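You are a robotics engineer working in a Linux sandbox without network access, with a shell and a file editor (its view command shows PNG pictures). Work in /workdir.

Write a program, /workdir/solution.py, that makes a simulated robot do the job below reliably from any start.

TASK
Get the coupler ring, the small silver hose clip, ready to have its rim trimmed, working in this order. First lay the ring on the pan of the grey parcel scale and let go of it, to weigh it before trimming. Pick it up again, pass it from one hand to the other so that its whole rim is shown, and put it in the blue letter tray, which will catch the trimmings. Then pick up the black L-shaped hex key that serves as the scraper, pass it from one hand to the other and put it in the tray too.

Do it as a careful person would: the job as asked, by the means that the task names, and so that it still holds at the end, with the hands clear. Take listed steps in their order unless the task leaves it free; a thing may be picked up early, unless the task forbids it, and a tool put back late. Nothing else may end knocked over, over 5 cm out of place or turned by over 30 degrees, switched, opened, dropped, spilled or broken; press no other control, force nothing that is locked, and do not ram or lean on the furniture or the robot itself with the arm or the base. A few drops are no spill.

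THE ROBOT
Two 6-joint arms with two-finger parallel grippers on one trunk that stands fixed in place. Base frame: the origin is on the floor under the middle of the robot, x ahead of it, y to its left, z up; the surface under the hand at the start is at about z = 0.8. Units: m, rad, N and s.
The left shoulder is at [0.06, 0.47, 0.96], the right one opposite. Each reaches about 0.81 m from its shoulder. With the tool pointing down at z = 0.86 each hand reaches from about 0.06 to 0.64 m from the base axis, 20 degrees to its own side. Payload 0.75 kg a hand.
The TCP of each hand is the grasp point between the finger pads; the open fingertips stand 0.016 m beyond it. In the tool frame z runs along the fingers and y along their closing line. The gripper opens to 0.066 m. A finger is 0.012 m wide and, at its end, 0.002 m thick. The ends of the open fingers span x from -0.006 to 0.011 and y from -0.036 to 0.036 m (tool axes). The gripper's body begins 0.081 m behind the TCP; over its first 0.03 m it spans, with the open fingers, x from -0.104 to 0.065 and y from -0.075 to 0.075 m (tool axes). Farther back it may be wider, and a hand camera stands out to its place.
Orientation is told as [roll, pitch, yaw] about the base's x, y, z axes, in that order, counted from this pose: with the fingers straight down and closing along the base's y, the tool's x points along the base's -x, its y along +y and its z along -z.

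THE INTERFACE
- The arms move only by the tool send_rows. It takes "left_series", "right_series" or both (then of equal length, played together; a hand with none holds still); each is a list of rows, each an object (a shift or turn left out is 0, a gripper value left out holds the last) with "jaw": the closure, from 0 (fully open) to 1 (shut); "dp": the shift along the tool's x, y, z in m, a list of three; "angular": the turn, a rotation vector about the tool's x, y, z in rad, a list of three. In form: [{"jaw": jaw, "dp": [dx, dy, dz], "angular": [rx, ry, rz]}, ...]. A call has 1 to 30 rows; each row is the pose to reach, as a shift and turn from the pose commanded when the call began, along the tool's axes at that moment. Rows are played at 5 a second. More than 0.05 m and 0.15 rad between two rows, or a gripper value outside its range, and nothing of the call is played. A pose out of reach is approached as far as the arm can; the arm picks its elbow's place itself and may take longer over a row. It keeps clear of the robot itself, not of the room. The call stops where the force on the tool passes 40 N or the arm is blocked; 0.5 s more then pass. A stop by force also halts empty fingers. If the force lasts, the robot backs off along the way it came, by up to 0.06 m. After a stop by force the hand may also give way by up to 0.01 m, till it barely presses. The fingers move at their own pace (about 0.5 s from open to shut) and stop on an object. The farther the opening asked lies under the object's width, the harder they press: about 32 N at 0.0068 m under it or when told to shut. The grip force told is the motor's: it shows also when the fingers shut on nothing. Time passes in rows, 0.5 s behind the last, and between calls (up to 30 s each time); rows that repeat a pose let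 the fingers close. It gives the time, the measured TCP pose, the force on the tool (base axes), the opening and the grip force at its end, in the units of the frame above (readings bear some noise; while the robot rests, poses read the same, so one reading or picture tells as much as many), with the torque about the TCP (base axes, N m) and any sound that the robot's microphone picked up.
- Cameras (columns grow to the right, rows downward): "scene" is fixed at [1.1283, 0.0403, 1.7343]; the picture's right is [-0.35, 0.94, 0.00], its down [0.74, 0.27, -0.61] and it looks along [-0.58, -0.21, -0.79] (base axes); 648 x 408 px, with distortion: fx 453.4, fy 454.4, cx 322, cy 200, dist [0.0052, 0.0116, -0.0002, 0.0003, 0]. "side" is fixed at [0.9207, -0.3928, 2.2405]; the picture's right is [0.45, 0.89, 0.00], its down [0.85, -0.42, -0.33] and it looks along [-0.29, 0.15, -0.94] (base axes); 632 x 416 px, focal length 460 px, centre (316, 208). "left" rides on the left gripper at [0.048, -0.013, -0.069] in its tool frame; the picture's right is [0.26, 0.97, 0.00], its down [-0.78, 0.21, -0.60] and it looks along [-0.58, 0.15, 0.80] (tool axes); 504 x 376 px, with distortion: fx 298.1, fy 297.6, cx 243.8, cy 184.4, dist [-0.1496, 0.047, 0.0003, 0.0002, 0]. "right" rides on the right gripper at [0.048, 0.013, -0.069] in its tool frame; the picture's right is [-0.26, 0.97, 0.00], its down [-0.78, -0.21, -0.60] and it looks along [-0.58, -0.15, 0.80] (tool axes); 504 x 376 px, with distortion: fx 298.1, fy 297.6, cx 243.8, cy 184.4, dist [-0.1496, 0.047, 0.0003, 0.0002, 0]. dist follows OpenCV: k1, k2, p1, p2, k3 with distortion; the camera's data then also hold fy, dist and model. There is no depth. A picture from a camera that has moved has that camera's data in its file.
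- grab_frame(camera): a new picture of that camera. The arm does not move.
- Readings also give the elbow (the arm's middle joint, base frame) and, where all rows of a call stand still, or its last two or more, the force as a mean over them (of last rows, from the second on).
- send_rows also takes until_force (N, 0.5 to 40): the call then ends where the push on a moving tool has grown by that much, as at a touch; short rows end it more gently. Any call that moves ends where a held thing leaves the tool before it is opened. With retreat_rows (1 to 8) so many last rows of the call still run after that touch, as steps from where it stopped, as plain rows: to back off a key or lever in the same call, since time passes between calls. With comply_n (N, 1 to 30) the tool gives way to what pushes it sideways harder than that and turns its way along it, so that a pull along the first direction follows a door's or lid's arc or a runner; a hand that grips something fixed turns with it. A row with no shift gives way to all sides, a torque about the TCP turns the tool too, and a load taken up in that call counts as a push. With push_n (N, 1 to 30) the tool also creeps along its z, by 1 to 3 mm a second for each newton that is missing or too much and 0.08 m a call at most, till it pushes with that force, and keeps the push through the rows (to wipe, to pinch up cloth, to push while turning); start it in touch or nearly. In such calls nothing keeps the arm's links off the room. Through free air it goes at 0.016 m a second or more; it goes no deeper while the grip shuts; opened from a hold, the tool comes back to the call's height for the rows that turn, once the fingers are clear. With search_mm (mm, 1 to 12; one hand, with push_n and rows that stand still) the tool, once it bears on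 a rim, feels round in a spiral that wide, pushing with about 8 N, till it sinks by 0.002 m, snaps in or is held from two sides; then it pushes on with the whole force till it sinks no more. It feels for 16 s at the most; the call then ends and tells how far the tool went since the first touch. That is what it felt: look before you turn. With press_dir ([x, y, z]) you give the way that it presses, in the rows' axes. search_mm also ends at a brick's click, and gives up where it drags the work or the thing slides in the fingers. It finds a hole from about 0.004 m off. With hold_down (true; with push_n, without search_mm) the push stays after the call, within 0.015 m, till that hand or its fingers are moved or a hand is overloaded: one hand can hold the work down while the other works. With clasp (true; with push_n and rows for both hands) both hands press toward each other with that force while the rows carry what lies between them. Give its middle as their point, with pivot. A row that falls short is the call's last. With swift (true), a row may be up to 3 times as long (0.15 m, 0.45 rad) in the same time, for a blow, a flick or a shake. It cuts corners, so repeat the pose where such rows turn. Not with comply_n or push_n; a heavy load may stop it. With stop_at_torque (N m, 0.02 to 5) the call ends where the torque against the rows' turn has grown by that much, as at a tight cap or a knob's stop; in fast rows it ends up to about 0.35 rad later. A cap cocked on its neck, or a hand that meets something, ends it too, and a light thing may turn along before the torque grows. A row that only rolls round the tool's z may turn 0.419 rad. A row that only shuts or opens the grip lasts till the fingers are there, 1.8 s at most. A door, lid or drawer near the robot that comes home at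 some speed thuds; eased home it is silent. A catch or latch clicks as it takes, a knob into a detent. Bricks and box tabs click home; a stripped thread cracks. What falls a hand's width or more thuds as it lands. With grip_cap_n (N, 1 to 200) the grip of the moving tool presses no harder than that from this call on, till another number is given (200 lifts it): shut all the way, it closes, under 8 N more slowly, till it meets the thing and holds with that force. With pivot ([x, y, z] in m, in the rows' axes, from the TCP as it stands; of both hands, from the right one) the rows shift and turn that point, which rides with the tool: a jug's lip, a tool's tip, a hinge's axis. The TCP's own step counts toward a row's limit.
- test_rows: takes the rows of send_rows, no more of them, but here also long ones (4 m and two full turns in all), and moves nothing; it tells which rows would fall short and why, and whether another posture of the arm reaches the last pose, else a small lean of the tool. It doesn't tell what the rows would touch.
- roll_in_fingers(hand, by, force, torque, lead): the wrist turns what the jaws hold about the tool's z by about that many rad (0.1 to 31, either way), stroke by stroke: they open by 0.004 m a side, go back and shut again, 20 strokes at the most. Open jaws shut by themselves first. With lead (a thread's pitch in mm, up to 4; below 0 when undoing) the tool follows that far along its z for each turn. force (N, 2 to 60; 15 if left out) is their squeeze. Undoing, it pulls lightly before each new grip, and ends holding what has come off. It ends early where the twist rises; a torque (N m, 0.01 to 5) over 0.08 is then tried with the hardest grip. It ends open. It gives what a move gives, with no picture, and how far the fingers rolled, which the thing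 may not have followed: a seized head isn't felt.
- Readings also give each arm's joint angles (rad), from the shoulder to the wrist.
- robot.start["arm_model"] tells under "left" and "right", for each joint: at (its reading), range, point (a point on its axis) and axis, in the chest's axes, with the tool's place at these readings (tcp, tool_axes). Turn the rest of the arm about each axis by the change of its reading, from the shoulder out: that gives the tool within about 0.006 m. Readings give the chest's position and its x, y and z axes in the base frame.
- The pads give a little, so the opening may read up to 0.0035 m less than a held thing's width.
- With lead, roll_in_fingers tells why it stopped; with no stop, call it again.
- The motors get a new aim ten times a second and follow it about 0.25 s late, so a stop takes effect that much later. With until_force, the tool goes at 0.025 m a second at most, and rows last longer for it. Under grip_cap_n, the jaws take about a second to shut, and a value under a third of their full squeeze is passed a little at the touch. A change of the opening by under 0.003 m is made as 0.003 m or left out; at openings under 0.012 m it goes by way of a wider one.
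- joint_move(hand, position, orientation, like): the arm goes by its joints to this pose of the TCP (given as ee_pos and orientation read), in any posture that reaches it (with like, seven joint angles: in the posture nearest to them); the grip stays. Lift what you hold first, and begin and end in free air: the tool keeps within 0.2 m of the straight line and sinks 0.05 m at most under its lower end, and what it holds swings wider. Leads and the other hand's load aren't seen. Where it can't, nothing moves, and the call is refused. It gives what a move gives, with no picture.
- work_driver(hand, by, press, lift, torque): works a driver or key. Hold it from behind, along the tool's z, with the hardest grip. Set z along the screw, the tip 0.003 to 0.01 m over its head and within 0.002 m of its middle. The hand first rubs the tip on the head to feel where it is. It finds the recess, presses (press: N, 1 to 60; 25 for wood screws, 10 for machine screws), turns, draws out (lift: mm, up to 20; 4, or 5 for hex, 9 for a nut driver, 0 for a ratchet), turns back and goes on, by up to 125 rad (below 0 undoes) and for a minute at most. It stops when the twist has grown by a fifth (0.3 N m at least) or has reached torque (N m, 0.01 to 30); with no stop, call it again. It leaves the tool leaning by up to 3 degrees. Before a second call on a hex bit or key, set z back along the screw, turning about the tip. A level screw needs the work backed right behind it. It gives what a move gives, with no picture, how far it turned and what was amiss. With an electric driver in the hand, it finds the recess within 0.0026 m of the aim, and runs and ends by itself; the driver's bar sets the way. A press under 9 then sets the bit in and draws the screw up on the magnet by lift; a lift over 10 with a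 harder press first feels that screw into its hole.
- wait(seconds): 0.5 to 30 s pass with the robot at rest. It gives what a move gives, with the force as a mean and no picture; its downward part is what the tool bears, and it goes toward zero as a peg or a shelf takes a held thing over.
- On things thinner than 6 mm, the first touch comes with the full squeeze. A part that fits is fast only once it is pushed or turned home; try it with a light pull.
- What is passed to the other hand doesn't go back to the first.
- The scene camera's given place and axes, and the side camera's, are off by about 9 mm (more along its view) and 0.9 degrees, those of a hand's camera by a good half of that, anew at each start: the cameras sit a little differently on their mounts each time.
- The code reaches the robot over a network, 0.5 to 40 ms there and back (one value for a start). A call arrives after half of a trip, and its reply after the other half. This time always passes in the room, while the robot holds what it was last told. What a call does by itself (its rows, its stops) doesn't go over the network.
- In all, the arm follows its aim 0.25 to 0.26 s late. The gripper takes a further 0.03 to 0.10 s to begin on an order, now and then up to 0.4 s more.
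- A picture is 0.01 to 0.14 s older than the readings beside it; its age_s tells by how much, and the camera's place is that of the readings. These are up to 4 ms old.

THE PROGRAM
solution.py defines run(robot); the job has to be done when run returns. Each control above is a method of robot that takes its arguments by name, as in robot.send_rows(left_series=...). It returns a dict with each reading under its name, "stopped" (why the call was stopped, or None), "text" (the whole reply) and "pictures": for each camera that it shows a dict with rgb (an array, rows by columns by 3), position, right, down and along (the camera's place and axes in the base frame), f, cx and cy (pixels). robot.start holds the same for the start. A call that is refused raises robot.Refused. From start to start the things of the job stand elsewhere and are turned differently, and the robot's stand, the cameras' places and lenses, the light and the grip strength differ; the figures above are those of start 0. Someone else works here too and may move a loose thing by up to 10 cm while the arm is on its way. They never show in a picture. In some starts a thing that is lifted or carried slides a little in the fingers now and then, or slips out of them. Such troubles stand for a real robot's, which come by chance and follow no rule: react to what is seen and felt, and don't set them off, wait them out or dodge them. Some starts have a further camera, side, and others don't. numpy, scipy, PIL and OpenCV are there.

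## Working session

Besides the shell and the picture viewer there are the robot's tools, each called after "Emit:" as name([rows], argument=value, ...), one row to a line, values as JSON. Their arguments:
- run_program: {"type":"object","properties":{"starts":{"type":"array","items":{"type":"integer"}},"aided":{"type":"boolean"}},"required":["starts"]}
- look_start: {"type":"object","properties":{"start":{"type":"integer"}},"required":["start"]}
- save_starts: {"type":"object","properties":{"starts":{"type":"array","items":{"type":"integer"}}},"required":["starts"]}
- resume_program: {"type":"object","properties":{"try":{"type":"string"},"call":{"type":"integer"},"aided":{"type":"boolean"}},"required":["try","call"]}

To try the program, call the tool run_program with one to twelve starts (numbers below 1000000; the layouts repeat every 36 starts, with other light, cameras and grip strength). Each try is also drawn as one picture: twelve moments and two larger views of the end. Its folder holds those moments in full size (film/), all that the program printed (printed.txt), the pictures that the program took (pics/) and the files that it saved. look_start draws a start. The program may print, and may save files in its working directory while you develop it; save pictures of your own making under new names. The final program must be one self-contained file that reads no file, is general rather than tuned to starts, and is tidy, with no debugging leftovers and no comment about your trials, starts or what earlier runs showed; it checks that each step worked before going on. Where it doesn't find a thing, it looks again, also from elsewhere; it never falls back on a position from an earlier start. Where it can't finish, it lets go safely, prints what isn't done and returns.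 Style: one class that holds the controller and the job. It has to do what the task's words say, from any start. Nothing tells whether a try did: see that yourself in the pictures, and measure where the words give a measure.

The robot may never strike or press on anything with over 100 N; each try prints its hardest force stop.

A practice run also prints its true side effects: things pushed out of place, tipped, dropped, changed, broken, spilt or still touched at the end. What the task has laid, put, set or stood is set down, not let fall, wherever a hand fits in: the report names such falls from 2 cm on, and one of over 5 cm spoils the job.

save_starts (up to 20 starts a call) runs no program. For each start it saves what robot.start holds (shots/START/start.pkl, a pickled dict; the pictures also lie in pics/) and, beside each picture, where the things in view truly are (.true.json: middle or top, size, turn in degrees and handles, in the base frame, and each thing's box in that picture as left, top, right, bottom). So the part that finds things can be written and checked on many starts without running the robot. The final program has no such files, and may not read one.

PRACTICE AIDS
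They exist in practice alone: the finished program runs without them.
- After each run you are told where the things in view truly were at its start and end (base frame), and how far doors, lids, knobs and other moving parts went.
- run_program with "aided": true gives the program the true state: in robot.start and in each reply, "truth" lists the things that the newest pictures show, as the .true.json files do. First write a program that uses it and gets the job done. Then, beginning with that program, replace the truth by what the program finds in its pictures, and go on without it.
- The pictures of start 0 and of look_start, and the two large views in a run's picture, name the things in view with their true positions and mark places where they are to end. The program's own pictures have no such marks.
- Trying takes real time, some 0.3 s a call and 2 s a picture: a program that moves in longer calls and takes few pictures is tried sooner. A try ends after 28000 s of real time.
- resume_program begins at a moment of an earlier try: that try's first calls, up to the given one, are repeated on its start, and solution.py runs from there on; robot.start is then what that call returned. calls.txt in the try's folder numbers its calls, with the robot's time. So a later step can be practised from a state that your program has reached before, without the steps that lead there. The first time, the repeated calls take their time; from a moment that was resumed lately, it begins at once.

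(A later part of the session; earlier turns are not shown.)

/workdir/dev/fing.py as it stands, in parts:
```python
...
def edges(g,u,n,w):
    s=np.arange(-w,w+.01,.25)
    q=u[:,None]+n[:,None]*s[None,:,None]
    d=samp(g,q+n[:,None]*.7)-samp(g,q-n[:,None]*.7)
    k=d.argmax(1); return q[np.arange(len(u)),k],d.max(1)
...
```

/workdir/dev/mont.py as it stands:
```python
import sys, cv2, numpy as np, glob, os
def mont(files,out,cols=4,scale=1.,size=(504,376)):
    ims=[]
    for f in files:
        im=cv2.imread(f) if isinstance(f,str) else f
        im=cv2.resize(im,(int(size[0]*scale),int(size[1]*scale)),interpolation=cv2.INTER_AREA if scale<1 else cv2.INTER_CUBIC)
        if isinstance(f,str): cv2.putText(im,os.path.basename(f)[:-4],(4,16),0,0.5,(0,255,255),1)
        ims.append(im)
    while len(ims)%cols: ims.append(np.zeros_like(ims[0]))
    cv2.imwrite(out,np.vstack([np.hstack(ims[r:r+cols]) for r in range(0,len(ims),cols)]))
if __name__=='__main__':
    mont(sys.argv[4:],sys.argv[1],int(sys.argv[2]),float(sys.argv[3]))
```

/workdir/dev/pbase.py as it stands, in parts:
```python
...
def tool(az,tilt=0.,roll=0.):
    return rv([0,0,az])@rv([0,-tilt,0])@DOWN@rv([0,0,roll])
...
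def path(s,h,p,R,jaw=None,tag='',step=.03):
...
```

```bash
cd /workdir; python3 dev/mont.py v/a.png 3 1.0 shots/0/pics/000_scene.png shots/0/pics/000_left.png shots/0/pics/000_right.png shots/6/pics/000_scene.png shots/6/pics/000_left.png shots/6/pics/000_right.png; ls runs/004_start8/pics runs/003_start0/pics | grep png | tr '\n' ' '; python3 -c "
import pickle
m,xs=pickle.load(open('dev/fing2.pkl','rb')); print(m)"; cat summ.py; python3 summ.py
```

```text
000_left.png 000_right.png 000_scene.png 000_side.png 002_left.png 004_left.png 006_left.png 009_left.png 011_left.png 013_left.png 015_left.png 017_left.png 020_left.png 022_left.png 023_scene.png 024_side.png 026_left.png 028_left.png 031_left.png 033_left.png 054_left.png 055_scene.png 000_left.png 000_right.png 000_scene.png 000_side.png 002_left.png 004_left.png 006_left.png 009_right.png 012_right.png 014_right.png 034_left.png 044_left.png 046_left.png 048_left.png 053_left.png 058_right.png 060_right.png 062_right.png 063_left.png 064_scene.png 067_right.png 088_left.png 097_left.png 099_left.png 101_left.png 106_left.png 111_right.png 113_right.png 115_right.png 116_left.png 117_scene.png 120_right.png [ 8.65373284e-03  1.66189159e-02 -1.14543974e-03  1.66803749e-02
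 -4.11708209e-05  3.48181222e-01  9.29544979e-02  8.65463208e-03
  2.01664683e-03  1.66180517e-02  2.02928819e-01  4.28818539e-01]
import pickle, json, numpy as np, glob, os
for i in range(36):
    s=pickle.load(open(f'shots/{i}/start.pkl','rb'))
    T={}
    for f in glob.glob(f'shots/{i}/pics/*.true.json'):
        for t in json.load(open(f))['things']: T[t['name']]=t
    def g(n):
        t=T.get(n)
        if not t: return 'None'
        return f"{t.get('centre',t.get('top'))} {t.get('size')} {t.get('yaw')}"
    print(i,'clip',g('hose clip'),'| key',g('hex key'),'| pan',g('parcel scale pan'),'| tray',g('rack letter tray'), list(s['pictures']), [n for n in T if n not in ('hose clip','hex key','parcel scale pan','rack letter tray','parcel scale','parcel scale tare button')])
for i in range(36):
    s=pickle.load(open(f'shots/{i}/start.pkl','rb'))
    print(i,s['left_ee_pos'],s['right_ee_pos'],s['chest position'],s['chest axes'][0],s['pictures']['scene']['position'],s['pictures']['scene']['f'],s['pictures']['scene']['rgb'].shape,s['pictures']['left']['f'],s['pictures']['left']['rgb'].shape, s['arm_model']['left']['point'][1])
0 clip [0.337, 0.019, 0.806] [0.042, 0.049, 0.012] -90.0 | key [0.303, -0.105, 0.802] [0.095, 0.036, 0.005] -147.0 | pan [0.353, -0.27, 0.818] [0.146, 0.14] -90.0 | tray [0.751, -0.181, 0.804] [0.24, 0.33] 48.0 ['scene', 'right', 'left', 'side'] []
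1 clip [0.221, 0.081, 0.806] [0.042, 0.049, 0.012] 101.0 | key [0.352, 0.107, 0.802] [0.095, 0.036, 0.005] -96.0 | pan [0.343, -0.118, 0.818] [0.146, 0.14] -90.0 | tray [0.612, -0.061, 0.804] [0.24, 0.33] 13.0 ['scene', 'right', 'left', 'side'] ['letter tray']
2 clip [0.297, 0.11, 0.806] [0.042, 0.049, 0.012] -118.0 | key [0.327, -0.105, 0.802] [0.095, 0.036, 0.005] -28.0 | pan [0.343, -0.254, 0.818] [0.146, 0.14] -90.0 | tray [0.748, -0.145, 0.804] [0.24, 0.33] -22.0 ['scene', 'right', 'left', 'side'] []
3 clip [0.24, 0.063, 0.806] [0.042, 0.049, 0.012] 81.0 | key [0.297, -0.039, 0.802] [0.095, 0.036, 0.005] 3.0 | pan [0.383, -0.22, 0.818] [0.146, 0.14] -90.0 | tray [0.724, -0.168, 0.804] [0.24, 0.33] -173.0 ['scene', 'right', 'left', 'side'] []
4 clip [0.337, 0.156, 0.806] [0.042, 0.049, 0.012] -116.0 | key [0.289, 0.039, 0.802] [0.095, 0.036, 0.005] -5.0 | pan [0.343, -0.259, 0.818] [0.146, 0.14] -90.0 | tray [0.71, -0.125, 0.804] [0.24, 0.33] 47.0 ['scene', 'right', 'left', 'side'] []
5 clip [0.223, 0.108, 0.806] [0.042, 0.049, 0.012] -174.0 | key [0.334, 0.071, 0.802] [0.095, 0.036, 0.005] 157.0 | pan [0.343, -0.162, 0.818] [0.146, 0.14] -90.0 | tray [0.634, -0.011, 0.804] [0.24, 0.33] 168.0 ['scene', 'right', 'left', 'side'] ['letter tray']
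6 clip [0.343, 0.272, 0.806] [0.042, 0.049, 0.012] 44.0 | key [0.37, 0.161, 0.802] [0.095, 0.036, 0.005] 78.0 | pan [0.343, 0.003, 0.818] [0.146, 0.14] -90.0 | tray [0.723, 0.151, 0.804] [0.24, 0.33] -47.0 ['scene', 'right', 'left', 'side'] []
7 clip [0.412, 0.233, 0.806] [0.042, 0.049, 0.012] -65.0 | key [0.345, 0.114, 0.802] [0.095, 0.036, 0.005] -126.0 | pan [0.343, -0.064, 0.818] [0.146, 0.14] -90.0 | tray [0.683, 0.157, 0.804] [0.24, 0.33] -115.0 ['scene', 'right', 'left', 'side'] ['letter tray']
8 clip [0.287, 0.192, 0.806] [0.042, 0.049, 0.012] -86.0 | key [0.384, 0.008, 0.802] [0.095, 0.036, 0.005] 101.0 | pan [0.346, -0.17, 0.818] [0.146, 0.14] -90.0 | tray [0.699, -0.119, 0.804] [0.24, 0.33] -140.0 ['scene', 'right', 'left', 'side'] []
9 clip [0.39, 0.119, 0.806] [0.042, 0.049, 0.012] -152.0 | key [0.29, 0.129, 0.802] [0.095, 0.036, 0.005] -153.0 | pan [0.358, -0.17, 0.818] [0.146, 0.14] -90.0 | tray [0.682, -0.113, 0.804] [0.24, 0.33] -5.0 ['scene', 'right', 'left', 'side'] []
10 clip [0.395, 0.103, 0.806] [0.042, 0.049, 0.012] -30.0 | key [0.223, -0.059, 0.802] [0.095, 0.036, 0.005] -91.0 | pan [0.343, -0.286, 0.818] [0.146, 0.14] -90.0 | tray [0.689, -0.155, 0.804] [0.24, 0.33] 52.0 ['scene', 'right', 'left', 'side'] ['letter tray']
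11 clip [0.452, 0.036, 0.806] [0.042, 0.049, 0.012] -78.0 | key [0.235, -0.048, 0.789] [0.095, 0.036, 0.005] -174.0 | pan [0.343, -0.266, 0.818] [0.146, 0.14] -90.0 | tray [0.71, -0.148, 0.804] [0.24, 0.33] 103.0 ['scene', 'right', 'left', 'side'] ['letter tray']
12 clip [0.439, 0.102, 0.806] [0.042, 0.049, 0.012] -30.0 | key [0.259, -0.061, 0.802] [0.095, 0.036, 0.005] -105.0 | pan [0.343, -0.246, 0.818] [0.146, 0.14] -90.0 | tray [0.705, -0.165, 0.804] [0.24, 0.33] -6.0 ['scene', 'right', 'left', 'side'] ['letter tray']
13 clip [0.246, 0.017, 0.806] [0.042, 0.049, 0.012] 51.0 | key [0.235, -0.15, 0.802] [0.095, 0.036, 0.005] 78.0 | pan [0.372, -0.32, 0.818] [0.146, 0.14] -90.0 | tray [0.71, -0.23, 0.804] [0.24, 0.33] -123.0 ['scene', 'right', 'left', 'side'] []
14 clip [0.261, 0.309, 0.806] [0.042, 0.049, 0.012] -101.0 | key [0.355, 0.216, 0.802] [0.095, 0.036, 0.005] -122.0 | pan [0.343, 0.051, 0.818] [0.146, 0.14] -90.0 | tray [0.707, 0.154, 0.804] [0.24, 0.33] -124.0 ['scene', 'right', 'left', 'side'] []
15 clip [0.389, 0.06, 0.806] [0.042, 0.049, 0.012] -45.0 | key [0.291, 0.033, 0.802] [0.095, 0.036, 0.005] -6.0 | pan [0.343, -0.111, 0.818] [0.146, 0.14] -90.0 | tray [0.658, 0.125, 0.804] [0.24, 0.33] -67.0 ['scene', 'right', 'left', 'side'] []
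16 clip [0.313, 0.136, 0.806] [0.042, 0.049, 0.012] -107.0 | key [0.357, -0.032, 0.802] [0.095, 0.036, 0.005] 140.0 | pan [0.343, -0.193, 0.818] [0.146, 0.14] -90.0 | tray [0.674, -0.093, 0.804] [0.24, 0.33] 135.0 ['scene', 'right', 'left', 'side'] ['letter tray']
17 clip [0.284, 0.218, 0.806] [0.042, 0.049, 0.012] -2.0 | key [0.412, 0.021, 0.802] [0.095, 0.036, 0.005] 38.0 | pan [0.353, -0.17, 0.818] [0.146, 0.14] -90.0 | tray [0.683, -0.107, 0.804] [0.24, 0.33] -151.0 ['scene', 'right', 'left', 'side'] ['letter tray']
18 clip [0.251, -0.049, 0.806] [0.042, 0.049, 0.012] 13.0 | key [0.302, 0.069, 0.802] [0.095, 0.036, 0.005] -154.0 | pan [0.343, -0.256, 0.818] [0.146, 0.14] -90.0 | tray [0.731, -0.099, 0.804] [0.24, 0.33] -23.0 ['scene', 'right', 'left', 'side'] []
19 clip [0.243, 0.127, 0.806] [0.042, 0.049, 0.012] -17.0 | key [0.351, 0.107, 0.802] [0.095, 0.036, 0.005] 70.0 | pan [0.343, -0.123, 0.818] [0.146, 0.14] -90.0 | tray [0.618, 0.13, 0.804] [0.24, 0.33] 166.0 ['scene', 'right', 'left', 'side'] ['letter tray']
20 clip [0.443, 0.068, 0.806] [0.042, 0.049, 0.012] 133.0 | key [0.405, -0.061, 0.802] [0.095, 0.036, 0.005] 155.0 | pan [0.343, -0.199, 0.818] [0.146, 0.14] -90.0 | tray [0.683, -0.154, 0.804] [0.24, 0.33] -167.0 ['scene', 'right', 'left', 'side'] []
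21 clip [0.332, 0.057, 0.806] [0.042, 0.049, 0.012] 155.0 | key [0.258, -0.025, 0.802] [0.095, 0.036, 0.005] 103.0 | pan [0.388, -0.22, 0.818] [0.146, 0.14] -90.0 | tray [0.706, -0.185, 0.804] [0.24, 0.33] -38.0 ['scene', 'right', 'left', 'side'] ['letter tray']
22 clip [0.296, 0.06, 0.806] [0.042, 0.049, 0.012] -47.0 | key [0.399, -0.047, 0.802] [0.095, 0.036, 0.005] -132.0 | pan [0.343, -0.222, 0.818] [0.146, 0.14] -90.0 | tray [0.702, -0.183, 0.804] [0.24, 0.33] -138.0 ['scene', 'right', 'left', 'side'] []
23 clip [0.296, 0.239, 0.806] [0.042, 0.049, 0.012] 132.0 | key [0.447, 0.151, 0.802] [0.095, 0.036, 0.005] -157.0 | pan [0.393, -0.012, 0.818] [0.146, 0.14] -90.0 | tray [0.712, 0.11, 0.804] [0.24, 0.33] -158.0 ['scene', 'right', 'left', 'side'] []
24 clip [0.23, 0.15, 0.806] [0.042, 0.049, 0.012] 172.0 | key [0.367, 0.089, 0.802] [0.095, 0.036, 0.005] 159.0 | pan [0.343, -0.068, 0.818] [0.146, 0.14] -90.0 | tray [0.665, 0.168, 0.804] [0.24, 0.33] 116.0 ['scene', 'right', 'left', 'side'] []
25 clip [0.436, 0.087, 0.806] [0.042, 0.049, 0.012] -114.0 | key [0.424, -0.028, 0.802] [0.095, 0.036, 0.005] 129.0 | pan [0.393, -0.22, 0.818] [0.146, 0.14] -90.0 | tray [0.679, -0.228, 0.804] [0.24, 0.33] 14.0 ['scene', 'right', 'left', 'side'] ['letter tray']
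26 clip [0.303, 0.356, 0.806] [0.042, 0.049, 0.012] -122.0 | key [0.238, 0.173, 0.802] [0.095, 0.036, 0.005] -53.0 | pan [0.343, -0.014, 0.818] [0.146, 0.14] -90.0 | tray [0.7, 0.117, 0.804] [0.24, 0.33] -10.0 ['scene', 'right', 'left', 'side'] []
27 clip [0.273, 0.092, 0.806] [0.042, 0.049, 0.012] -129.0 | key [0.304, -0.015, 0.802] [0.095, 0.036, 0.005] -55.0 | pan [0.343, -0.212, 0.818] [0.146, 0.14] -90.0 | tray [0.647, -0.216, 0.804] [0.24, 0.33] 16.0 ['scene', 'right', 'left', 'side'] ['letter tray']
28 clip [0.231, 0.008, 0.806] [0.042, 0.049, 0.012] -56.0 | key [0.341, 0.037, 0.802] [0.095, 0.036, 0.005] 78.0 | pan [0.343, -0.2, 0.818] [0.146, 0.14] -90.0 | tray [0.628, -0.14, 0.804] [0.24, 0.33] 163.0 ['scene', 'right', 'left', 'side'] ['letter tray']
29 clip [0.241, 0.189, 0.806] [0.042, 0.049, 0.012] 109.0 | key [0.393, 0.286, 0.802] [0.095, 0.036, 0.005] -102.0 | pan [0.343, 0.002, 0.818] [0.146, 0.14] -90.0 | tray [0.729, 0.126, 0.804] [0.24, 0.33] 57.0 ['scene', 'right', 'left', 'side'] []
30 clip [0.415, -0.07, 0.806] [0.042, 0.049, 0.012] -104.0 | key [0.279, -0.089, 0.802] [0.095, 0.036, 0.005] -115.0 | pan [0.343, -0.266, 0.818] [0.146, 0.14] -90.0 | tray [0.695, -0.16, 0.804] [0.24, 0.33] -163.0 ['scene', 'right', 'left', 'side'] ['letter tray']
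31 clip [0.351, 0.119, 0.806] [0.042, 0.049, 0.012] 90.0 | key [0.28, -0.003, 0.802] [0.095, 0.036, 0.005] -156.0 | pan [0.343, -0.155, 0.818] [0.146, 0.14] -90.0 | tray [0.707, -0.132, 0.804] [0.24, 0.33] 135.0 ['scene', 'right', 'left', 'side'] []
32 clip [0.443, 0.27, 0.806] [0.042, 0.049, 0.012] 76.0 | key [0.262, 0.08, 0.802] [0.095, 0.036, 0.005] -49.0 | pan [0.343, -0.083, 0.818] [0.146, 0.14] -90.0 | tray [0.669, -0.093, 0.804] [0.24, 0.33] -94.0 ['scene', 'right', 'left', 'side'] []
33 clip [0.299, 0.187, 0.806] [0.042, 0.049, 0.012] 0.0 | key [0.443, 0.044, 0.802] [0.095, 0.036, 0.005] -146.0 | pan [0.343, -0.189, 0.818] [0.146, 0.14] -90.0 | tray [0.725, -0.11, 0.804] [0.24, 0.33] 148.0 ['scene', 'right', 'left', 'side'] []
34 clip [0.332, 0.212, 0.806] [0.042, 0.049, 0.012] -59.0 | key [0.309, 0.096, 0.802] [0.095, 0.036, 0.005] 112.0 | pan [0.343, -0.074, 0.818] [0.146, 0.14] -90.0 | tray [0.645, -0.03, 0.804] [0.24, 0.33] 150.0 ['scene', 'right', 'left', 'side'] []
35 clip [0.33, 0.237, 0.806] [0.042, 0.049, 0.012] 160.0 | key [0.307, 0.115, 0.802] [0.095, 0.036, 0.005] 81.0 | pan [0.36, -0.07, 0.818] [0.146, 0.14] -90.0 | tray [0.651, 0.18, 0.804] [0.24, 0.33] 83.0 ['scene', 'right', 'left', 'side'] []
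0 [0.2884, 0.0334, 1.0499] [0.3066, -0.2851, 1.174] [-0.0, 0.0, 0.96] [1.0, -0.0002, 0.0] [1.1283 0.0403 1.7343] 453.4 (408, 648, 3) 298.1 (376, 504, 3) [0.06, 0.47, 0.0]
1 [0.336, 0.1122, 1.0508] [0.3126, -0.1677, 1.081] [0.0001, -0.0, 0.9601] [1.0, 0.0, 0.0] [1.0844 0.2794 1.4853] 554.1 (408, 648, 3) 298.1 (376, 504, 3) [0.06, 0.47, 0.0]
2 [0.2876, 0.0405, 1.0496] [0.3407, -0.2433, 1.0968] [-0.0002, 0.0, 0.96] [1.0, 0.0, 0.0] [1.2624 0.089  1.5688] 554.1 (408, 648, 3) 298.1 (376, 504, 3) [0.06, 0.47, 0.0]
3 [0.2797, 0.0748, 1.0504] [0.2986, -0.1906, 1.1032] [-0.0002, -0.0001, 0.9599] [1.0, -0.0002, 0.0] [0.592  0.4418 1.768 ] 545.3 (408, 648, 3) 298.1 (376, 504, 3) [0.06, 0.47, 0.0]
4 [0.2714, 0.1035, 1.1009] [0.3143, -0.1631, 1.0757] [0.0001, 0.0, 0.96] [1.0, 0.0, 0.0] [ 1.0837 -0.2979  1.7305] 356.7 (408, 648, 3) 298.1 (376, 504, 3) [0.06, 0.47, 0.0]
5 [0.333, 0.1212, 1.0496] [0.3184, -0.155, 1.0523] [0.0001, 0.0001, 0.9602] [1.0, 0.0, 0.0] [0.9539 0.5147 1.4666] 554.1 (408, 648, 3) 298.1 (376, 504, 3) [0.06, 0.47, 0.0]
6 [0.3359, 0.2495, 1.0987] [0.2869, -0.0441, 1.0496] [-0.0001, -0.0, 0.96] [1.0, 0.0, 0.0] [ 0.8273 -0.5787  1.4962] 488.9 (408, 648, 3) 298.1 (376, 504, 3) [0.06, 0.47, 0.0]
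7 [0.4036, 0.2756, 1.0514] [0.2838, -0.0601, 1.0508] [-0.0002, 0.0, 0.9599] [1.0, -0.0002, 0.0] [ 1.1514 -0.0549  1.5795] 396.3 (408, 648, 3) 298.1 (376, 504, 3) [0.06, 0.47, 0.0]
8 [0.2594, 0.1307, 1.0975] [0.2646, -0.1193, 1.1085] [0.0, 0.0, 0.9601] [1.0, 0.0, 0.0] [0.5603 0.7501 1.5571] 545.9 (408, 648, 3) 298.1 (376, 504, 3) [0.06, 0.47, 0.0]
9 [0.3297, 0.1295, 1.0511] [0.2738, -0.0944, 1.0733] [0.0001, 0.0001, 0.96] [1.0, -0.0002, 0.0] [0.8694 0.5166 1.5778] 554.1 (408, 648, 3) 298.1 (376, 504, 3) [0.06, 0.47, 0.0]
10 [0.2866, 0.0459, 1.0496] [0.3801, -0.2407, 1.0517] [0.0001, -0.0, 0.96] [1.0, -0.0002, 0.0] [1.2434 0.0224 1.5636] 554.1 (408, 648, 3) 298.1 (376, 504, 3) [0.06, 0.47, 0.0]
11 [0.2817, 0.0688, 1.0506] [0.4161, -0.3557, 1.0786] [0.0003, 0.0001, 0.9601] [1.0, 0.0, 0.0] [ 1.4935 -0.3398  1.7419] 539.9 (408, 648, 3) 298.1 (376, 504, 3) [0.06, 0.47, 0.0]
12 [0.279, 0.0798, 1.0504] [0.4104, -0.2758, 1.0518] [-0.0001, 0.0, 0.96] [1.0, -0.0002, 0.0] [0.946  0.2142 1.7422] 554.1 (408, 648, 3) 298.1 (376, 504, 3) [0.06, 0.47, 0.0]
13 [0.3964, 0.4707, 1.0777] [0.3067, -0.3872, 1.0826] [-0.0, -0.0001, 0.9599] [1.0, 0.0, 0.0] [0.8215 0.8417 1.6404] 554.1 (408, 648, 3) 298.1 (376, 504, 3) [0.06, 0.47, 0.0]
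14 [0.2989, 0.2935, 1.1737] [0.2893, -0.0202, 1.0491] [0.0001, 0.0001, 0.9601] [1.0, 0.0, 0.0] [ 0.8349 -0.3782  1.7059] 389.4 (408, 648, 3) 298.1 (376, 504, 3) [0.06, 0.47, 0.0]
15 [0.2601, 0.1288, 1.1074] [0.3347, -0.1159, 1.0507] [0.0001, -0.0002, 0.96] [1.0, -0.0002, 0.0] [1.0123 0.7513 1.8725] 554.1 (408, 648, 3) 298.1 (376, 504, 3) [0.06, 0.47, 0.0]
16 [0.3291, 0.1309, 1.051] [0.3645, -0.2054, 1.0517] [0.0001, -0.0, 0.96] [1.0, -0.0002, 0.0] [0.9875 0.5005 1.5474] 554.1 (408, 648, 3) 298.1 (376, 504, 3) [0.06, 0.47, 0.0]
17 [0.3308, 0.1268, 1.0512] [0.3261, -0.1385, 1.0508] [0.0001, -0.0001, 0.96] [1.0, 0.0, 0.0] [0.7977 0.6127 1.6412] 537.7 (408, 648, 3) 298.1 (376, 504, 3) [0.06, 0.47, 0.0]
18 [0.2838, 0.0574, 1.0503] [0.3551, -0.2699, 1.0961] [-0.0001, -0.0001, 0.96] [1.0, 0.0, 0.0] [1.2274 0.1878 1.5021] 554.1 (408, 648, 3) 298.1 (376, 504, 3) [0.06, 0.47, 0.0]
19 [0.3581, 0.217, 1.051] [0.2748, -0.0931, 1.0751] [0.0001, 0.0001, 0.96] [1.0, 0.0, 0.0] [ 1.0218 -0.3896  1.9611] 554.1 (408, 648, 3) 298.1 (376, 504, 3) [0.06, 0.47, 0.0]
20 [0.2823, 0.0666, 1.0502] [0.3132, -0.1659, 1.086] [-0.0, 0.0, 0.96] [1.0, 0.0, 0.0] [ 0.2695 -0.8634  1.4755] 554.1 (408, 648, 3) 298.1 (376, 504, 3) [0.06, 0.47, 0.0]
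21 [0.2879, 0.0343, 1.0498] [0.3556, -0.2204, 1.0513] [-0.0001, 0.0001, 0.9599] [1.0, 0.0, 0.0] [ 0.6783 -0.9267  1.5386] 528.7 (408, 648, 3) 298.1 (376, 504, 3) [0.06, 0.47, 0.0]
22 [0.2802, 0.0754, 1.0503] [0.3028, -0.185, 1.1217] [0.0001, 0.0001, 0.96] [1.0, 0.0, 0.0] [ 1.1692 -0.4448  1.5998] 363.6 (408, 648, 3) 298.1 (376, 504, 3) [0.06, 0.47, 0.0]
23 [0.2752, 0.2237, 1.1609] [0.2858, -0.0476, 1.0494] [0.0, -0.0, 0.96] [1.0, -0.0002, 0.0] [0.9533 0.4094 1.7437] 554.1 (408, 648, 3) 298.1 (376, 504, 3) [0.06, 0.47, 0.0]
24 [0.2907, 0.2027, 1.1254] [0.2861, -0.0484, 1.0506] [-0.0, -0.0001, 0.96] [1.0, 0.0, 0.0] [0.9753 0.4782 1.6524] 525.9 (408, 648, 3) 298.1 (376, 504, 3) [0.06, 0.47, 0.0]
25 [0.2875, 0.0389, 1.05] [0.3412, -0.2421, 1.0522] [0.0, 0.0001, 0.9601] [1.0, 0.0, 0.0] [0.6881 0.4237 1.697 ] 554.1 (408, 648, 3) 298.1 (376, 504, 3) [0.06, 0.47, 0.0]
26 [0.3925, 0.3427, 1.1091] [0.289, -0.0217, 1.0492] [0.0001, -0.0001, 0.9598] [1.0, 0.0, 0.0] [ 1.1246 -0.6541  1.7445] 554.1 (408, 648, 3) 298.1 (376, 504, 3) [0.06, 0.47, 0.0]
27 [0.2833, 0.0633, 1.0504] [0.3538, -0.2239, 1.0514] [0.0001, 0.0001, 0.9599] [1.0, 0.0, 0.0] [ 1.1057 -0.4357  1.5851] 374.2 (408, 648, 3) 298.1 (376, 504, 3) [0.06, 0.47, 0.0]
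28 [0.2799, 0.0755, 1.05] [0.3038, -0.1831, 1.1036] [0.0002, -0.0, 0.9601] [1.0, -0.0002, 0.0] [ 0.7761 -0.6253  1.6821] 412.5 (408, 648, 3) 298.1 (376, 504, 3) [0.06, 0.47, 0.0]
29 [0.3054, 0.287, 1.1674] [0.29, 0.0071, 1.0487] [-0.0, -0.0001, 0.96] [1.0, -0.0002, 0.0] [ 0.6395 -0.6118  1.6052] 554.1 (408, 648, 3) 298.1 (376, 504, 3) [0.06, 0.47, 0.0]
30 [0.2903, 0.0043, 1.0489] [0.3569, -0.2723, 1.0521] [0.0001, -0.0002, 0.9601] [1.0, -0.0002, 0.0] [ 1.1579 -0.4489  1.528 ] 389.6 (408, 648, 3) 298.1 (376, 504, 3) [0.06, 0.47, 0.0]
31 [0.272, 0.1009, 1.0782] [0.3052, -0.1796, 1.0958] [0.0001, -0.0, 0.9599] [1.0, 0.0, 0.0] [ 0.6777 -0.6232  1.7949] 431.5 (408, 648, 3) 298.1 (376, 504, 3) [0.06, 0.47, 0.0]
32 [0.3661, 0.2034, 1.0508] [0.2819, -0.0661, 1.0501] [0.0001, 0.0002, 0.9601] [1.0, -0.0002, 0.0] [ 1.0414 -0.3426  1.6378] 392.4 (408, 648, 3) 298.1 (376, 504, 3) [0.06, 0.47, 0.0]
33 [0.3364, 0.1122, 1.0514] [0.3156, -0.1619, 1.0518] [0.0001, -0.0001, 0.96] [1.0, 0.0, 0.0] [0.7937 0.5888 1.6726] 532.5 (408, 648, 3) 298.1 (376, 504, 3) [0.06, 0.47, 0.0]
34 [0.3104, 0.1712, 1.1076] [0.2789, -0.0796, 1.1004] [0.0001, 0.0001, 0.9601] [1.0, -0.0002, 0.0] [0.6919 0.7363 1.5162] 554.1 (408, 648, 3) 298.1 (376, 504, 3) [0.06, 0.47, 0.0]
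35 [0.3163, 0.2745, 1.1483] [0.2871, -0.0387, 1.0502] [-0.0, 0.0001, 0.9598] [1.0, -0.0002, 0.0] [0.6693 1.0751 1.6706] 554.1 (408, 648, 3) 298.1 (376, 504, 3) [0.06, 0.47, 0.0]
```

View /workdir/v/a.png

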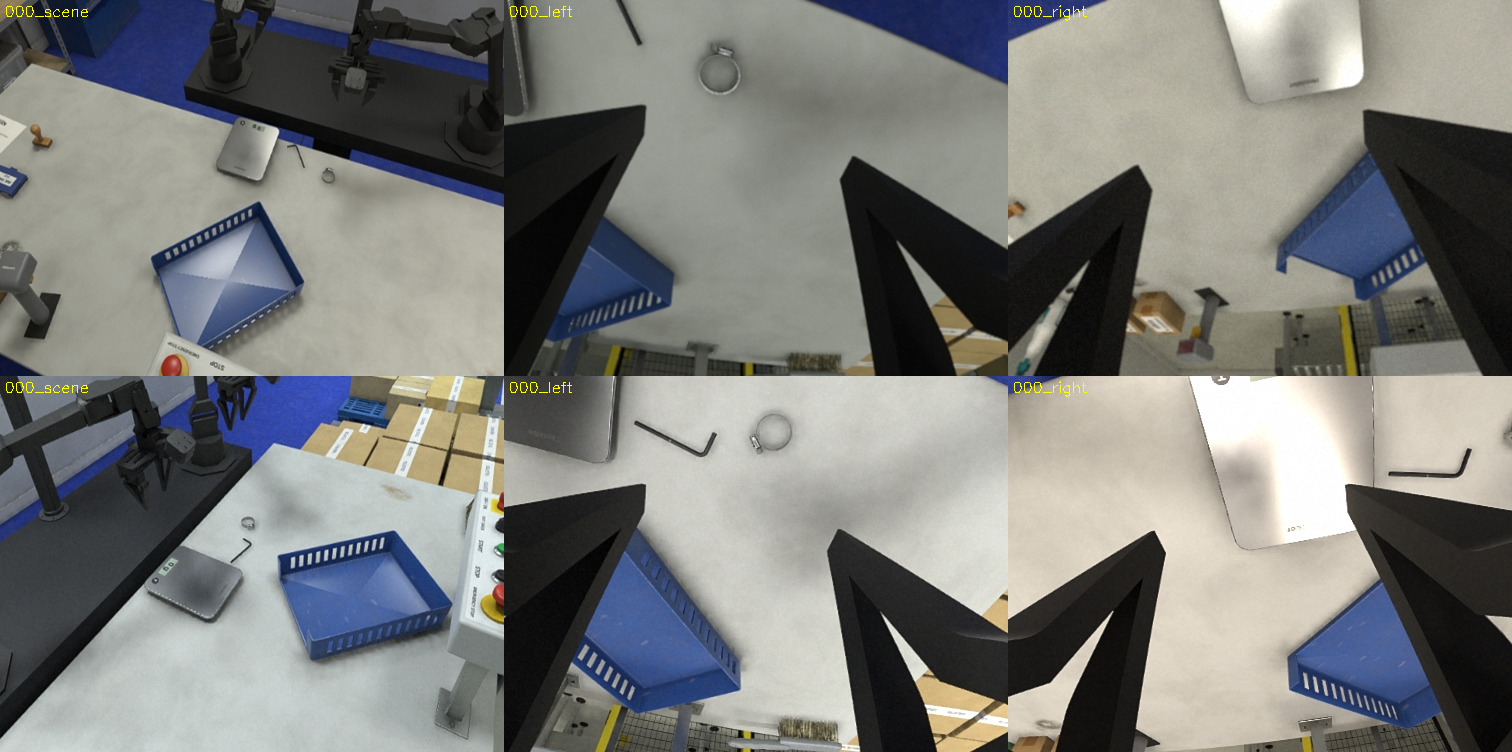

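```bash
cd /workdir; P=runs/004_start8/pics; python3 dev/mont.py v/a.png 4 0.8 $P/034_left.png $P/044_left.png $P/046_left.png $P/053_left.png $P/058_right.png $P/062_right.png $P/063_left.png $P/067_right.png $P/088_left.png $P/097_left.png $P/099_left.png $P/106_left.png $P/111_right.png $P/115_right.png $P/116_left.png $P/120_right.png
```

```text
(no output)
```

View /workdir/v/a.png

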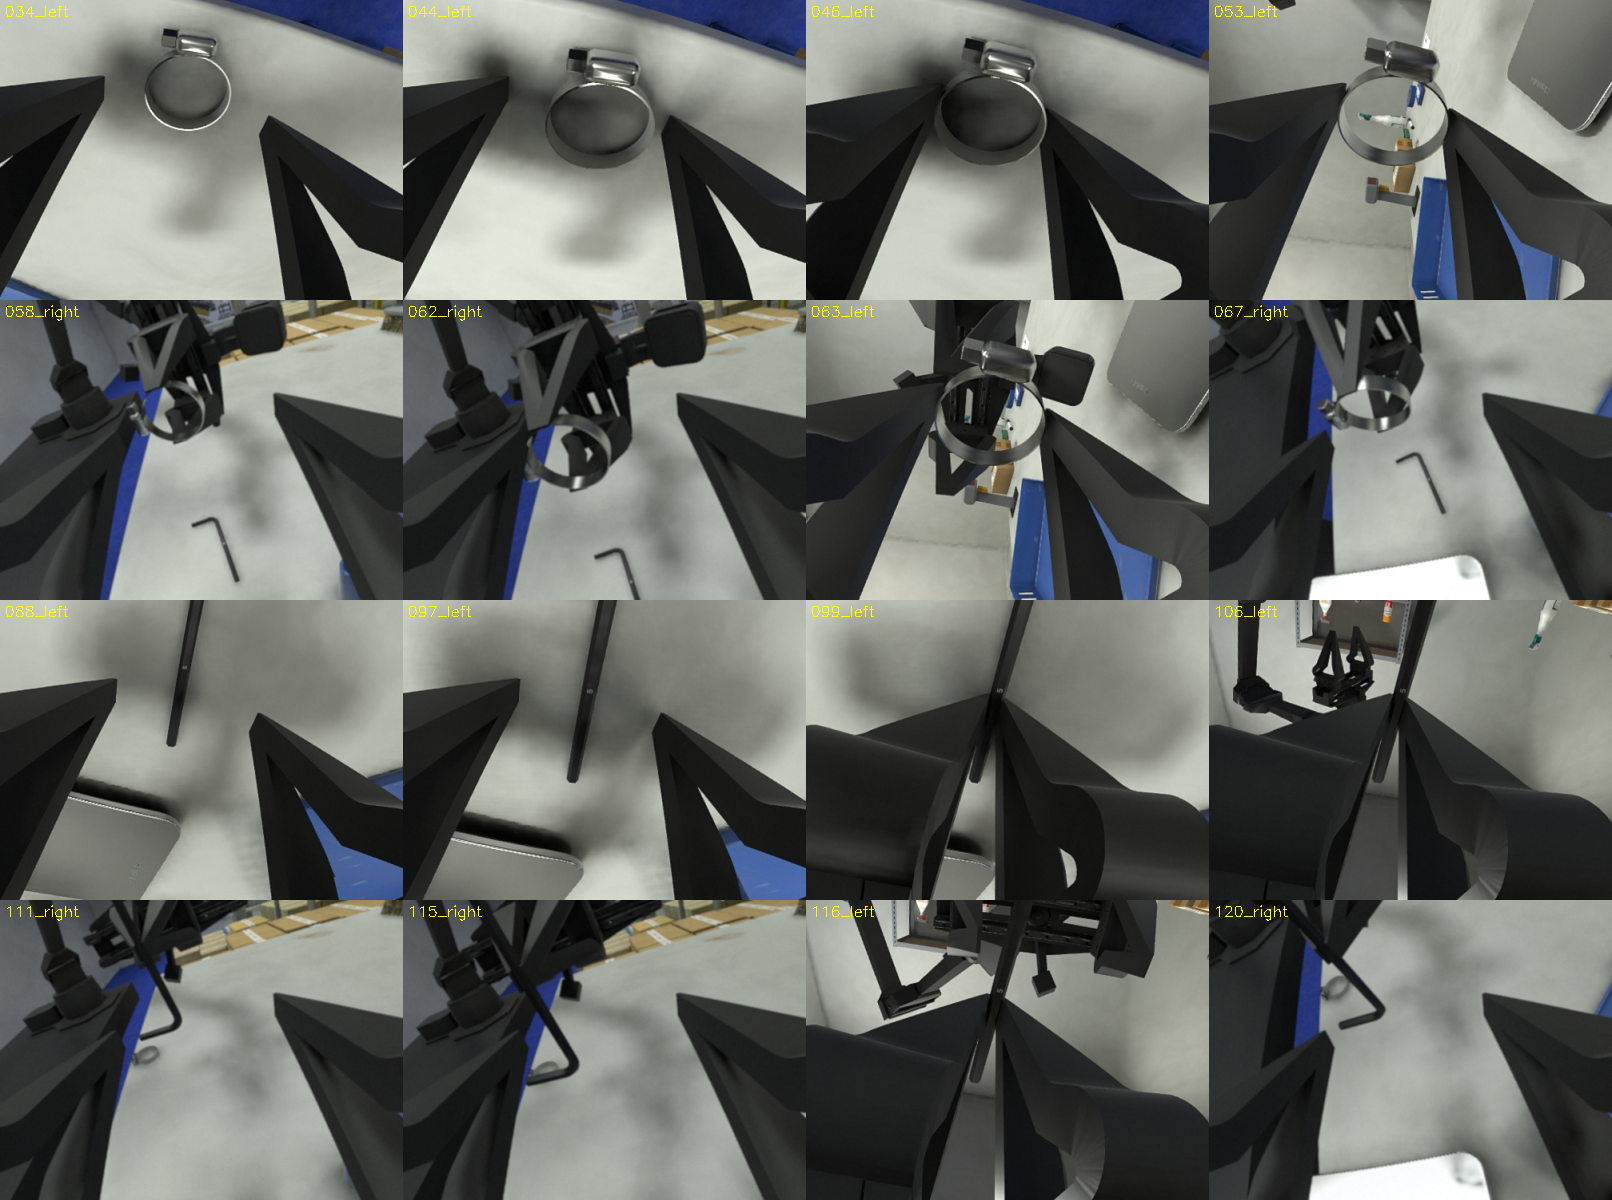

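```bash
cd /workdir; mkdir -p src; cat > src/a_geometry.py <<'EOF'
"""Weighs the hose clip, then passes it and the hex key from hand to hand into the letter tray.

Poses are 4x4 matrices in the base frame; units are m, rad, N and s. The fixed camera gives rough
places, and each hand's own camera guides its fingers over the last centimetres.
"""
from itertools import product
from types import SimpleNamespace

import cv2
import numpy as np
from scipy.ndimage import gaussian_filter1d, map_coordinates
from scipy.spatial.transform import Rotation

HANDS = ("left", "right")
OTHER = {"left": "right", "right": "left"}
SIDE = {"left": 1, "right": -1}
UP = np.array([0.0, 0.0, 1.0])

# The arms.
SHOULDER = {"left": np.array([0.06, 0.47, 0.96]), "right": np.array([0.06, -0.47, 0.96])}
UPPER_ARM, FOREARM, WRIST_TO_TCP = 0.3059, 0.3, 0.1997
FINGERS_DOWN = np.diag([-1.0, 1.0, -1.0])
FULL_OPENING = 0.066
TIP_Z = 0.0166
PAD_X = (-0.00115, 0.00865)

# The things.
TABLE_Z = 0.8
RING_RADIUS, RING_WALL, RING_HEIGHT = 0.0203, 0.0009, 0.012
KEY_LONG, KEY_SHORT, KEY_BEND, KEY_THICK = 0.0925, 0.0335, 0.007, 0.005
SCALE_SIZE = np.array([0.22, 0.17, 0.018])
TRAY_SIZE = np.array([0.345, 0.255, 0.065])


# ---------------------------------------------------------------- geometry

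def unit(vector):
    vector = np.asarray(vector, float)
    return vector / (np.linalg.norm(vector, axis=-1, keepdims=True) + 1e-12)


def turn(x=0.0, y=0.0, z=0.0):
    return Rotation.from_rotvec([x, y, z]).as_matrix()


def rotation_vector(rotation):
    return Rotation.from_matrix(rotation).as_rotvec()


def pose_of(position=(0, 0, 0), rotation=None):
    pose = np.eye(4)
    pose[:3, 3] = position
    if rotation is not None:
        pose[:3, :3] = rotation
    return pose


def shifted(pose, shift):
    """The pose moved along the base's axes."""
    return pose_of(pose[:3, 3] + shift, pose[:3, :3])


def to_base(pose, points):
    return np.asarray(points) @ pose[:3, :3].T + pose[:3, 3]


def to_local(pose, points):
    return (np.asarray(points) - pose[:3, 3]) @ pose[:3, :3]


def distance(pose, other):
    return np.linalg.norm(pose[:3, 3] - other[:3, 3])


def grid(*axes):
    return np.stack(np.meshgrid(*axes, indexing="ij"), -1).reshape(-1, len(axes))


def span(half, step):
    count = int(round(half / step))
    return np.arange(-count, count + 1) * step

EOF
cat > src/b_vision.py <<'EOF'

# ---------------------------------------------------------------- pictures

def make_view(picture, mount=None):
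    """A picture with its camera; mount corrects the camera's pose in its own frame."""
    axes = np.column_stack([picture["right"], picture["down"], picture["along"]])
    pose = pose_of(picture["position"], Rotation.from_matrix(axes).as_matrix())
    rgb = np.asarray(picture["rgb"], np.float32)
    return SimpleNamespace(
        rgb=rgb, light=rgb.max(2), free=np.ones(rgb.shape[:2], np.float32),
        pose=pose if mount is None else pose @ mount,
        focal=np.array([picture["f"], picture.get("fy", picture["f"])]),
        centre=np.array([picture["cx"], picture["cy"]]), dist=picture.get("dist", (0, 0)))


def project(view, points):
    local = to_local(view.pose, points)
    flat = local[..., :2] / np.maximum(local[..., 2:], 1e-3)
    r2 = np.minimum((flat ** 2).sum(-1, keepdims=True), 2.0)
    return flat * (1 + r2 * (view.dist[0] + r2 * view.dist[1])) * view.focal + view.centre


def pixel_size(view, point):
    return np.linalg.norm(point - view.pose[:3, 3]) / view.focal[0]


def sample(image, pixels, order=1):
    return map_coordinates(image, [pixels[..., 1], pixels[..., 0]], order=order)


def blurred(image, sigma):
    return cv2.GaussianBlur(image, (0, 0), sigma)


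def edge_field(image, free):
    """The gradient as a complex image; its length tends to 1 where it stands out of the grain."""
    smooth = blurred(image, 0.7)
    gradient = cv2.Sobel(smooth, -1, 1, 0, scale=0.125) + 1j * cv2.Sobel(smooth, -1, 0, 1, scale=0.125)
    size = np.abs(gradient)
    grain = 3 * np.median(size[free > 0]) + 0.8 if free.any() else 1.0
    return gradient / np.hypot(size, grain) * cv2.erode(free, np.ones((5, 5)))


def flatten(view, image, plane, half, step):
    """The image as it lies on the xy plane of a pose (rows along x), and where it is seen."""
    xs, ys = span(half[0], step), span(half[1], step)
    points = to_base(plane, grid(xs, ys, [0.0])).reshape(len(xs), len(ys), 3)
    pixels = project(view, points).astype(np.float32)
    flat = cv2.remap(image, pixels, None, cv2.INTER_LINEAR, borderMode=cv2.BORDER_REPLICATE)
    return flat, cv2.remap(view.free, pixels, None, cv2.INTER_NEAREST), points


def correlate(image, kernel):
    return cv2.filter2D(np.float32(image), -1, np.float32(kernel), borderType=cv2.BORDER_CONSTANT)


def peaks(score, count, gap):
    """Indices of the highest places of a score image, at least gap pixels apart."""
    score, found = score.copy(), []
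    for _ in range(count):
        row, column = np.unravel_index(score.argmax(), score.shape)
        found.append((row, column))
        cv2.circle(score, (int(column), int(row)), int(gap), -9.0, -1)
    return found


# ---------------------------------------------------------------- outlines
# An outline is a set of points on a thing's edges and, for each, a second point just outside it
# in the picture. It is given in the thing's own frame, for an eye at a place in that frame.

def seen_from(eye, points, tangents, outward):
    across = unit(np.cross(tangents, points - eye))
    return points, points + 1e-4 * across * np.sign((across * outward).sum(1))[:, None]


def finger_corners(side, opening):
    """One finger's outline in the tool frame: inner root, the tip's two ends, outer root."""
    y = side * opening / 2
    inner, outer = np.array([PAD_X[0], y, TIP_Z]), np.array([PAD_X[1], y + side * 0.002, TIP_Z])
    return [inner + 0.03 * np.array([-0.348, side * 0.093, -1]), inner, np.array([PAD_X[1], y, TIP_Z]),
            outer, outer + 0.022 * np.array([0.203, side * 0.429, -1])]


def finger_outline(eye, opening):
    parts = []
    for side in (-1, 1):
        root, inner, tip, outer, back = finger_corners(side, opening)
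        for start, end, outward in ((root, inner, (-1, -side, 0)), (inner, tip, (0, -side, 1)),
                                    (outer, back, (0, side, 1))):
            points = start + np.linspace(0.12, 0.88, 10)[:, None] * (end - start)
            parts.append(seen_from(eye, points, end - start, np.array(outward)))
    return tuple(np.vstack(part) for part in zip(*parts))


def ring_outline(eye):
    """The ring lies about its middle, with its axis along z."""
    angles = np.linspace(0, 2 * np.pi, 48, endpoint=False)
    outward = np.column_stack([np.cos(angles), np.sin(angles), 0 * angles])
    rise = np.sign(eye[2]) * RING_HEIGHT / 2 * UP
    near = outward @ eye > RING_RADIUS
    lower = outward * (RING_RADIUS + np.where(near, 0.5, -0.5)[:, None] * RING_WALL) - rise
    at_rim = lower + (eye - lower) * (2 * rise[2] / (eye[2] + rise[2]))
    shown = near | (np.hypot(at_rim[:, 0], at_rim[:, 1]) < RING_RADIUS - 0.0015)
    points = np.vstack([outward * RING_RADIUS + rise, lower[shown]])
    outward = np.vstack([outward, outward[shown]])
    return seen_from(eye, points, np.cross(UP, outward), outward)


def key_axis(step=0.003):
    """The key's middle line: from its straight end along x, then round the bend along y."""
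    long = np.arange(0, KEY_LONG - KEY_BEND, step)
    arc = np.linspace(0, np.pi / 2, 5)
    short = np.linspace(KEY_BEND + step, KEY_SHORT, 9)
    x = np.r_[long, KEY_LONG - KEY_BEND * (1 - np.sin(arc)), KEY_LONG + 0 * short]
    return np.column_stack([x, np.r_[0 * long, KEY_BEND * (1 - np.cos(arc)), short], 0 * x])


def key_outline(eye):
    axis = key_axis()
    tangents = unit(np.gradient(axis, axis=0))
    across = unit(np.cross(tangents, axis - eye))
    points, outward = [axis[1:-1] + s * 0.54 * KEY_THICK * across[1:-1] for s in (-1, 1)], [-across[1:-1], across[1:-1]]
    for end, way in ((0, -1), (-1, 1)):
        beyond = unit(np.cross(across[end], axis[end] - eye))
        beyond *= np.sign(beyond @ tangents[end]) * way
        bulge = beyond - tangents[end] * (beyond @ tangents[end])
        points.append(axis[end] + 0.48 * KEY_THICK * unit(bulge) + span(0.0008, 0.0004)[:, None] * across[end])
        outward.append(np.tile(beyond, (5, 1)))
    points = np.vstack(points)
    return points, points + 1e-4 * np.vstack(outward)


def box_outline(eye, size, corner):
    """The silhouette of a box standing on z = 0, without its rounded corners."""
    parts = []
    for axis, way in product((0, 1), (-1, 1)):
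        outward, along = np.eye(3)[axis] * way, np.eye(3)[1 - axis]
        points = outward * size[axis] / 2 + np.linspace(-1, 1, 20)[:, None] * along * (size[1 - axis] / 2 - corner)
        facing = outward @ eye > size[axis] / 2
        parts.append(seen_from(eye, points + (0 if facing else size[2]) * UP, along, outward))
    return tuple(np.vstack(part) for part in zip(*parts))


def outline_pixels(view, pose, outline):
    points, outside = outline(to_local(pose, view.pose[:3, 3]))
    pixels = project(view, to_base(pose, points))
    return points, pixels, unit(project(view, to_base(pose, outside)) - pixels)


def edge_match(field, pixels, normals, signed):
    """How well an edge field agrees with outward normals: brighter outside if signed, else either way."""
    normals = normals[..., 0] + 1j * normals[..., 1]
    return (sample(field, pixels) * np.conj(normals if signed else normals ** 2)).real


def best_shift(view, outline, pose, shifts, signed, slack):
    """The pose, shifted along its own axes to where its outline lies best on the picture's edges."""
    field = edge_field(view.light, view.free) ** (1 if signed else 2)
    sigma = max(0.7, slack / pixel_size(view, pose[:3, 3]))
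    field = blurred(field.real, sigma) + 1j * blurred(field.imag, sigma)
    points, _, normals = outline_pixels(view, pose, outline)
    scores = np.concatenate([
        edge_match(field, project(view, to_base(pose, points + part[:, None])), normals, signed).mean(1)
        for part in np.array_split(shifts, len(shifts) // 4000 + 1)])
    return pose @ pose_of(shifts[scores.argmax()])


def fit_outline(view, outline, pose, spread, reaches, signed, image=None, expected=None):
    """Fits a pose to the edges near its outline; spread tells how far it may be from the expected one.

    The result has the pose, the share of the outline that is in view and how well that share is borne out.
    """
    field = edge_field(view.light if image is None else image, view.free) ** (1 if signed else 2)
    expected = pose if expected is None else expected
    stiffness = 1 / np.asarray(spread) ** 2
    for reach in reaches:
        points, pixels, normals = outline_pixels(view, pose, outline)
        steps = span(reach + 2, 0.5)
        match = edge_match(field, pixels[:, None] + steps[:, None] * normals[:, None], normals[:, None], signed)
        match = gaussian_filter1d(match, 2.0, axis=1) * np.exp(-0.3 * (steps / reach) ** 2)
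        targets = pixels + steps[match.argmax(1), None] * normals
        strength = np.clip(match.max(1), 0, 1) ** 2
        for _ in range(4):
            pixels = project(view, to_base(pose, points))
            misses = ((targets - pixels) * normals).sum(1)
            nudges = [np.tile(axis, (len(points), 1)) for axis in np.eye(3)] + [np.cross(axis, points) for axis in np.eye(3)]
            slopes = np.array([((project(view, to_base(pose, points + 1e-4 * nudge)) - pixels) * normals).sum(1) * 1e4
                               for nudge in nudges])
            weights = strength / (1 + (2.5 * misses / reach) ** 2) ** 2 / max(1.0, reach / 2) ** 2
            back = np.linalg.inv(pose) @ expected
            step = np.linalg.solve(slopes * weights @ slopes.T + np.diag(stiffness),
                                   slopes @ (weights * misses) + stiffness * np.r_[back[:3, 3], rotation_vector(back[:3, :3])])
            pose = pose @ pose_of(step[:3], turn(*step[3:]))
    _, pixels, normals = outline_pixels(view, pose, outline)
    shown = sample(cv2.erode(view.free, np.ones((5, 5))), pixels, 0) > 0
    match = edge_match(field, pixels[:, None] + span(1, 1)[:, None] * normals[:, None], normals[:, None], signed)
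    return SimpleNamespace(pose=pose, shown=shown.mean(), support=match.max(1)[shown].mean() if shown.any() else 0.0)


def mask_fingers(view, tool, opening):
    """Marks the hand's own fingers as not seen."""
    for side in (-1, 1):
        root, inner, tip, outer, back = finger_corners(side, opening)
        steps = np.linspace(0, 1, 12)[:, None]
        border = np.vstack([inner + (root - inner) * 2.2 * steps[::-1], tip, outer + (back - outer) * 3 * steps])
        pixels = project(view, to_base(tool, border))
        height, width = view.free.shape
        polygon = np.int32(np.clip(np.vstack([pixels, [width / 2 + side * width, 2 * height]]), -4000, 4000))
        cv2.fillPoly(view.free, [polygon], 0.0)
        cv2.polylines(view.free, [polygon], True, 0.0, 5)


def camera_mount(picture, tool, opening):
    """The correction of a hand camera's pose that puts the fingers where the picture shows them."""
    view = make_view(picture)
    frame = pose_of(view.pose[:3, 3], tool[:3, :3])
    origin = to_local(tool, frame[:3, 3])

    def outline(eye):
        return tuple(part - origin for part in finger_outline(eye + origin, opening))

    guess = best_shift(view, outline, frame, grid(*[span(0.015, 0.001)] * 3), True, 0.002 / 1e3)
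    fit = fit_outline(view, outline, guess, [0.005] * 3 + [0.006] * 3, (5, 3, 2, 2), True, expected=frame)
    fit.mount = np.linalg.inv(view.pose) @ frame @ np.linalg.inv(fit.pose) @ view.pose
    return fit

EOF
cat > dev/lib.py <<'EOF'
import sys, pickle, json, glob, time, os
os.chdir('/workdir'); sys.path.insert(0,'/workdir/dev')
from mont import mont
exec(''.join(open(f).read() for f in sorted(glob.glob('/workdir/src/[a-y]_*.py'))))
np.set_printoptions(precision=4,suppress=True,linewidth=170)
def start(i): return pickle.load(open(f'/workdir/shots/{i}/start.pkl','rb'))
def truths(i):
    T={}
    for f in glob.glob(f'/workdir/shots/{i}/pics/*.true.json'):
        for t in json.load(open(f))['things']: T[t['name']]=t
    return T
def tool_of(r,h): return pose_of(r[h+'_ee_pos'],Rotation.from_euler('xyz',r[h+'_orientation']).as_matrix()@FINGERS_DOWN)
def bgr(v): return np.ascontiguousarray(np.uint8(v.rgb[...,::-1]))
def draw(v,items,z=2,mask=True):
    im=bgr(v)
    if mask: im[v.free==0]=im[v.free==0]//2+np.uint8([40,0,40])
    im=cv2.resize(im,None,fx=z,fy=z,interpolation=cv2.INTER_CUBIC)
    for pose,ol,col in items:
        _,px,n=outline_pixels(v,pose,ol)
        for p in px:
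            if np.abs(p).max()<3000: cv2.circle(im,tuple(np.int32(np.round((p+.5)*z-.5))),1,col,-1)
    return im
EOF
cat > dev/t_mount.py <<'EOF'
exec(open('/workdir/dev/lib.py').read())
m,xs=pickle.load(open('dev/fing2.pkl','rb'))
ims=[];mounts={}
for h in HANDS:
    for i in range(36):
        s=start(i);T=tool_of(s,h);t=time.time()
        f=camera_mount(s['pictures'][h],T,s[h+'_gripper_width'])
        v0=make_view(s['pictures'][h]);v=make_view(s['pictures'][h],f.mount)
        d=to_local(T,v.pose[:3,3])-to_local(T,v0.pose[:3,3])
        mounts[i,h]=f.mount
        print(h,i,'%.2f %.2f'%(f.support,f.shown),((d-xs[i+36*(h=='right')][:3])*1e3).round(2),'%.2fs'%(time.time()-t))
        if i<3:
            mask_fingers(v,T,s[h+'_gripper_width']); ims.append(draw(v,[(T,lambda e:finger_outline(e,.066),(0,255,0))],1))
mont(ims,'v/a.png',3); pickle.dump(mounts,open('dev/mounts.pkl','wb'))
EOF
python3 dev/t_mount.py
```

```text
<string>:241: RuntimeWarning: divide by zero encountered in scalar divide
Traceback (most recent call last):
  File "/workdir/dev/t_mount.py", line 7, in <module>
    f=camera_mount(s['pictures'][h],T,s[h+'_gripper_width'])
  File "<string>", line 304, in camera_mount
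  File "<string>", line 242, in best_shift
  File "<string>", line 114, in blurred
cv2.error: OpenCV(4.12.0) /io/opencv/modules/imgproc/src/smooth.dispatch.cpp:293: error: (-215:Assertion failed) ksize.width > 0 && ksize.width % 2 == 1 && ksize.height > 0 && ksize.height % 2 == 1 in function 'createGaussianKernels'
```

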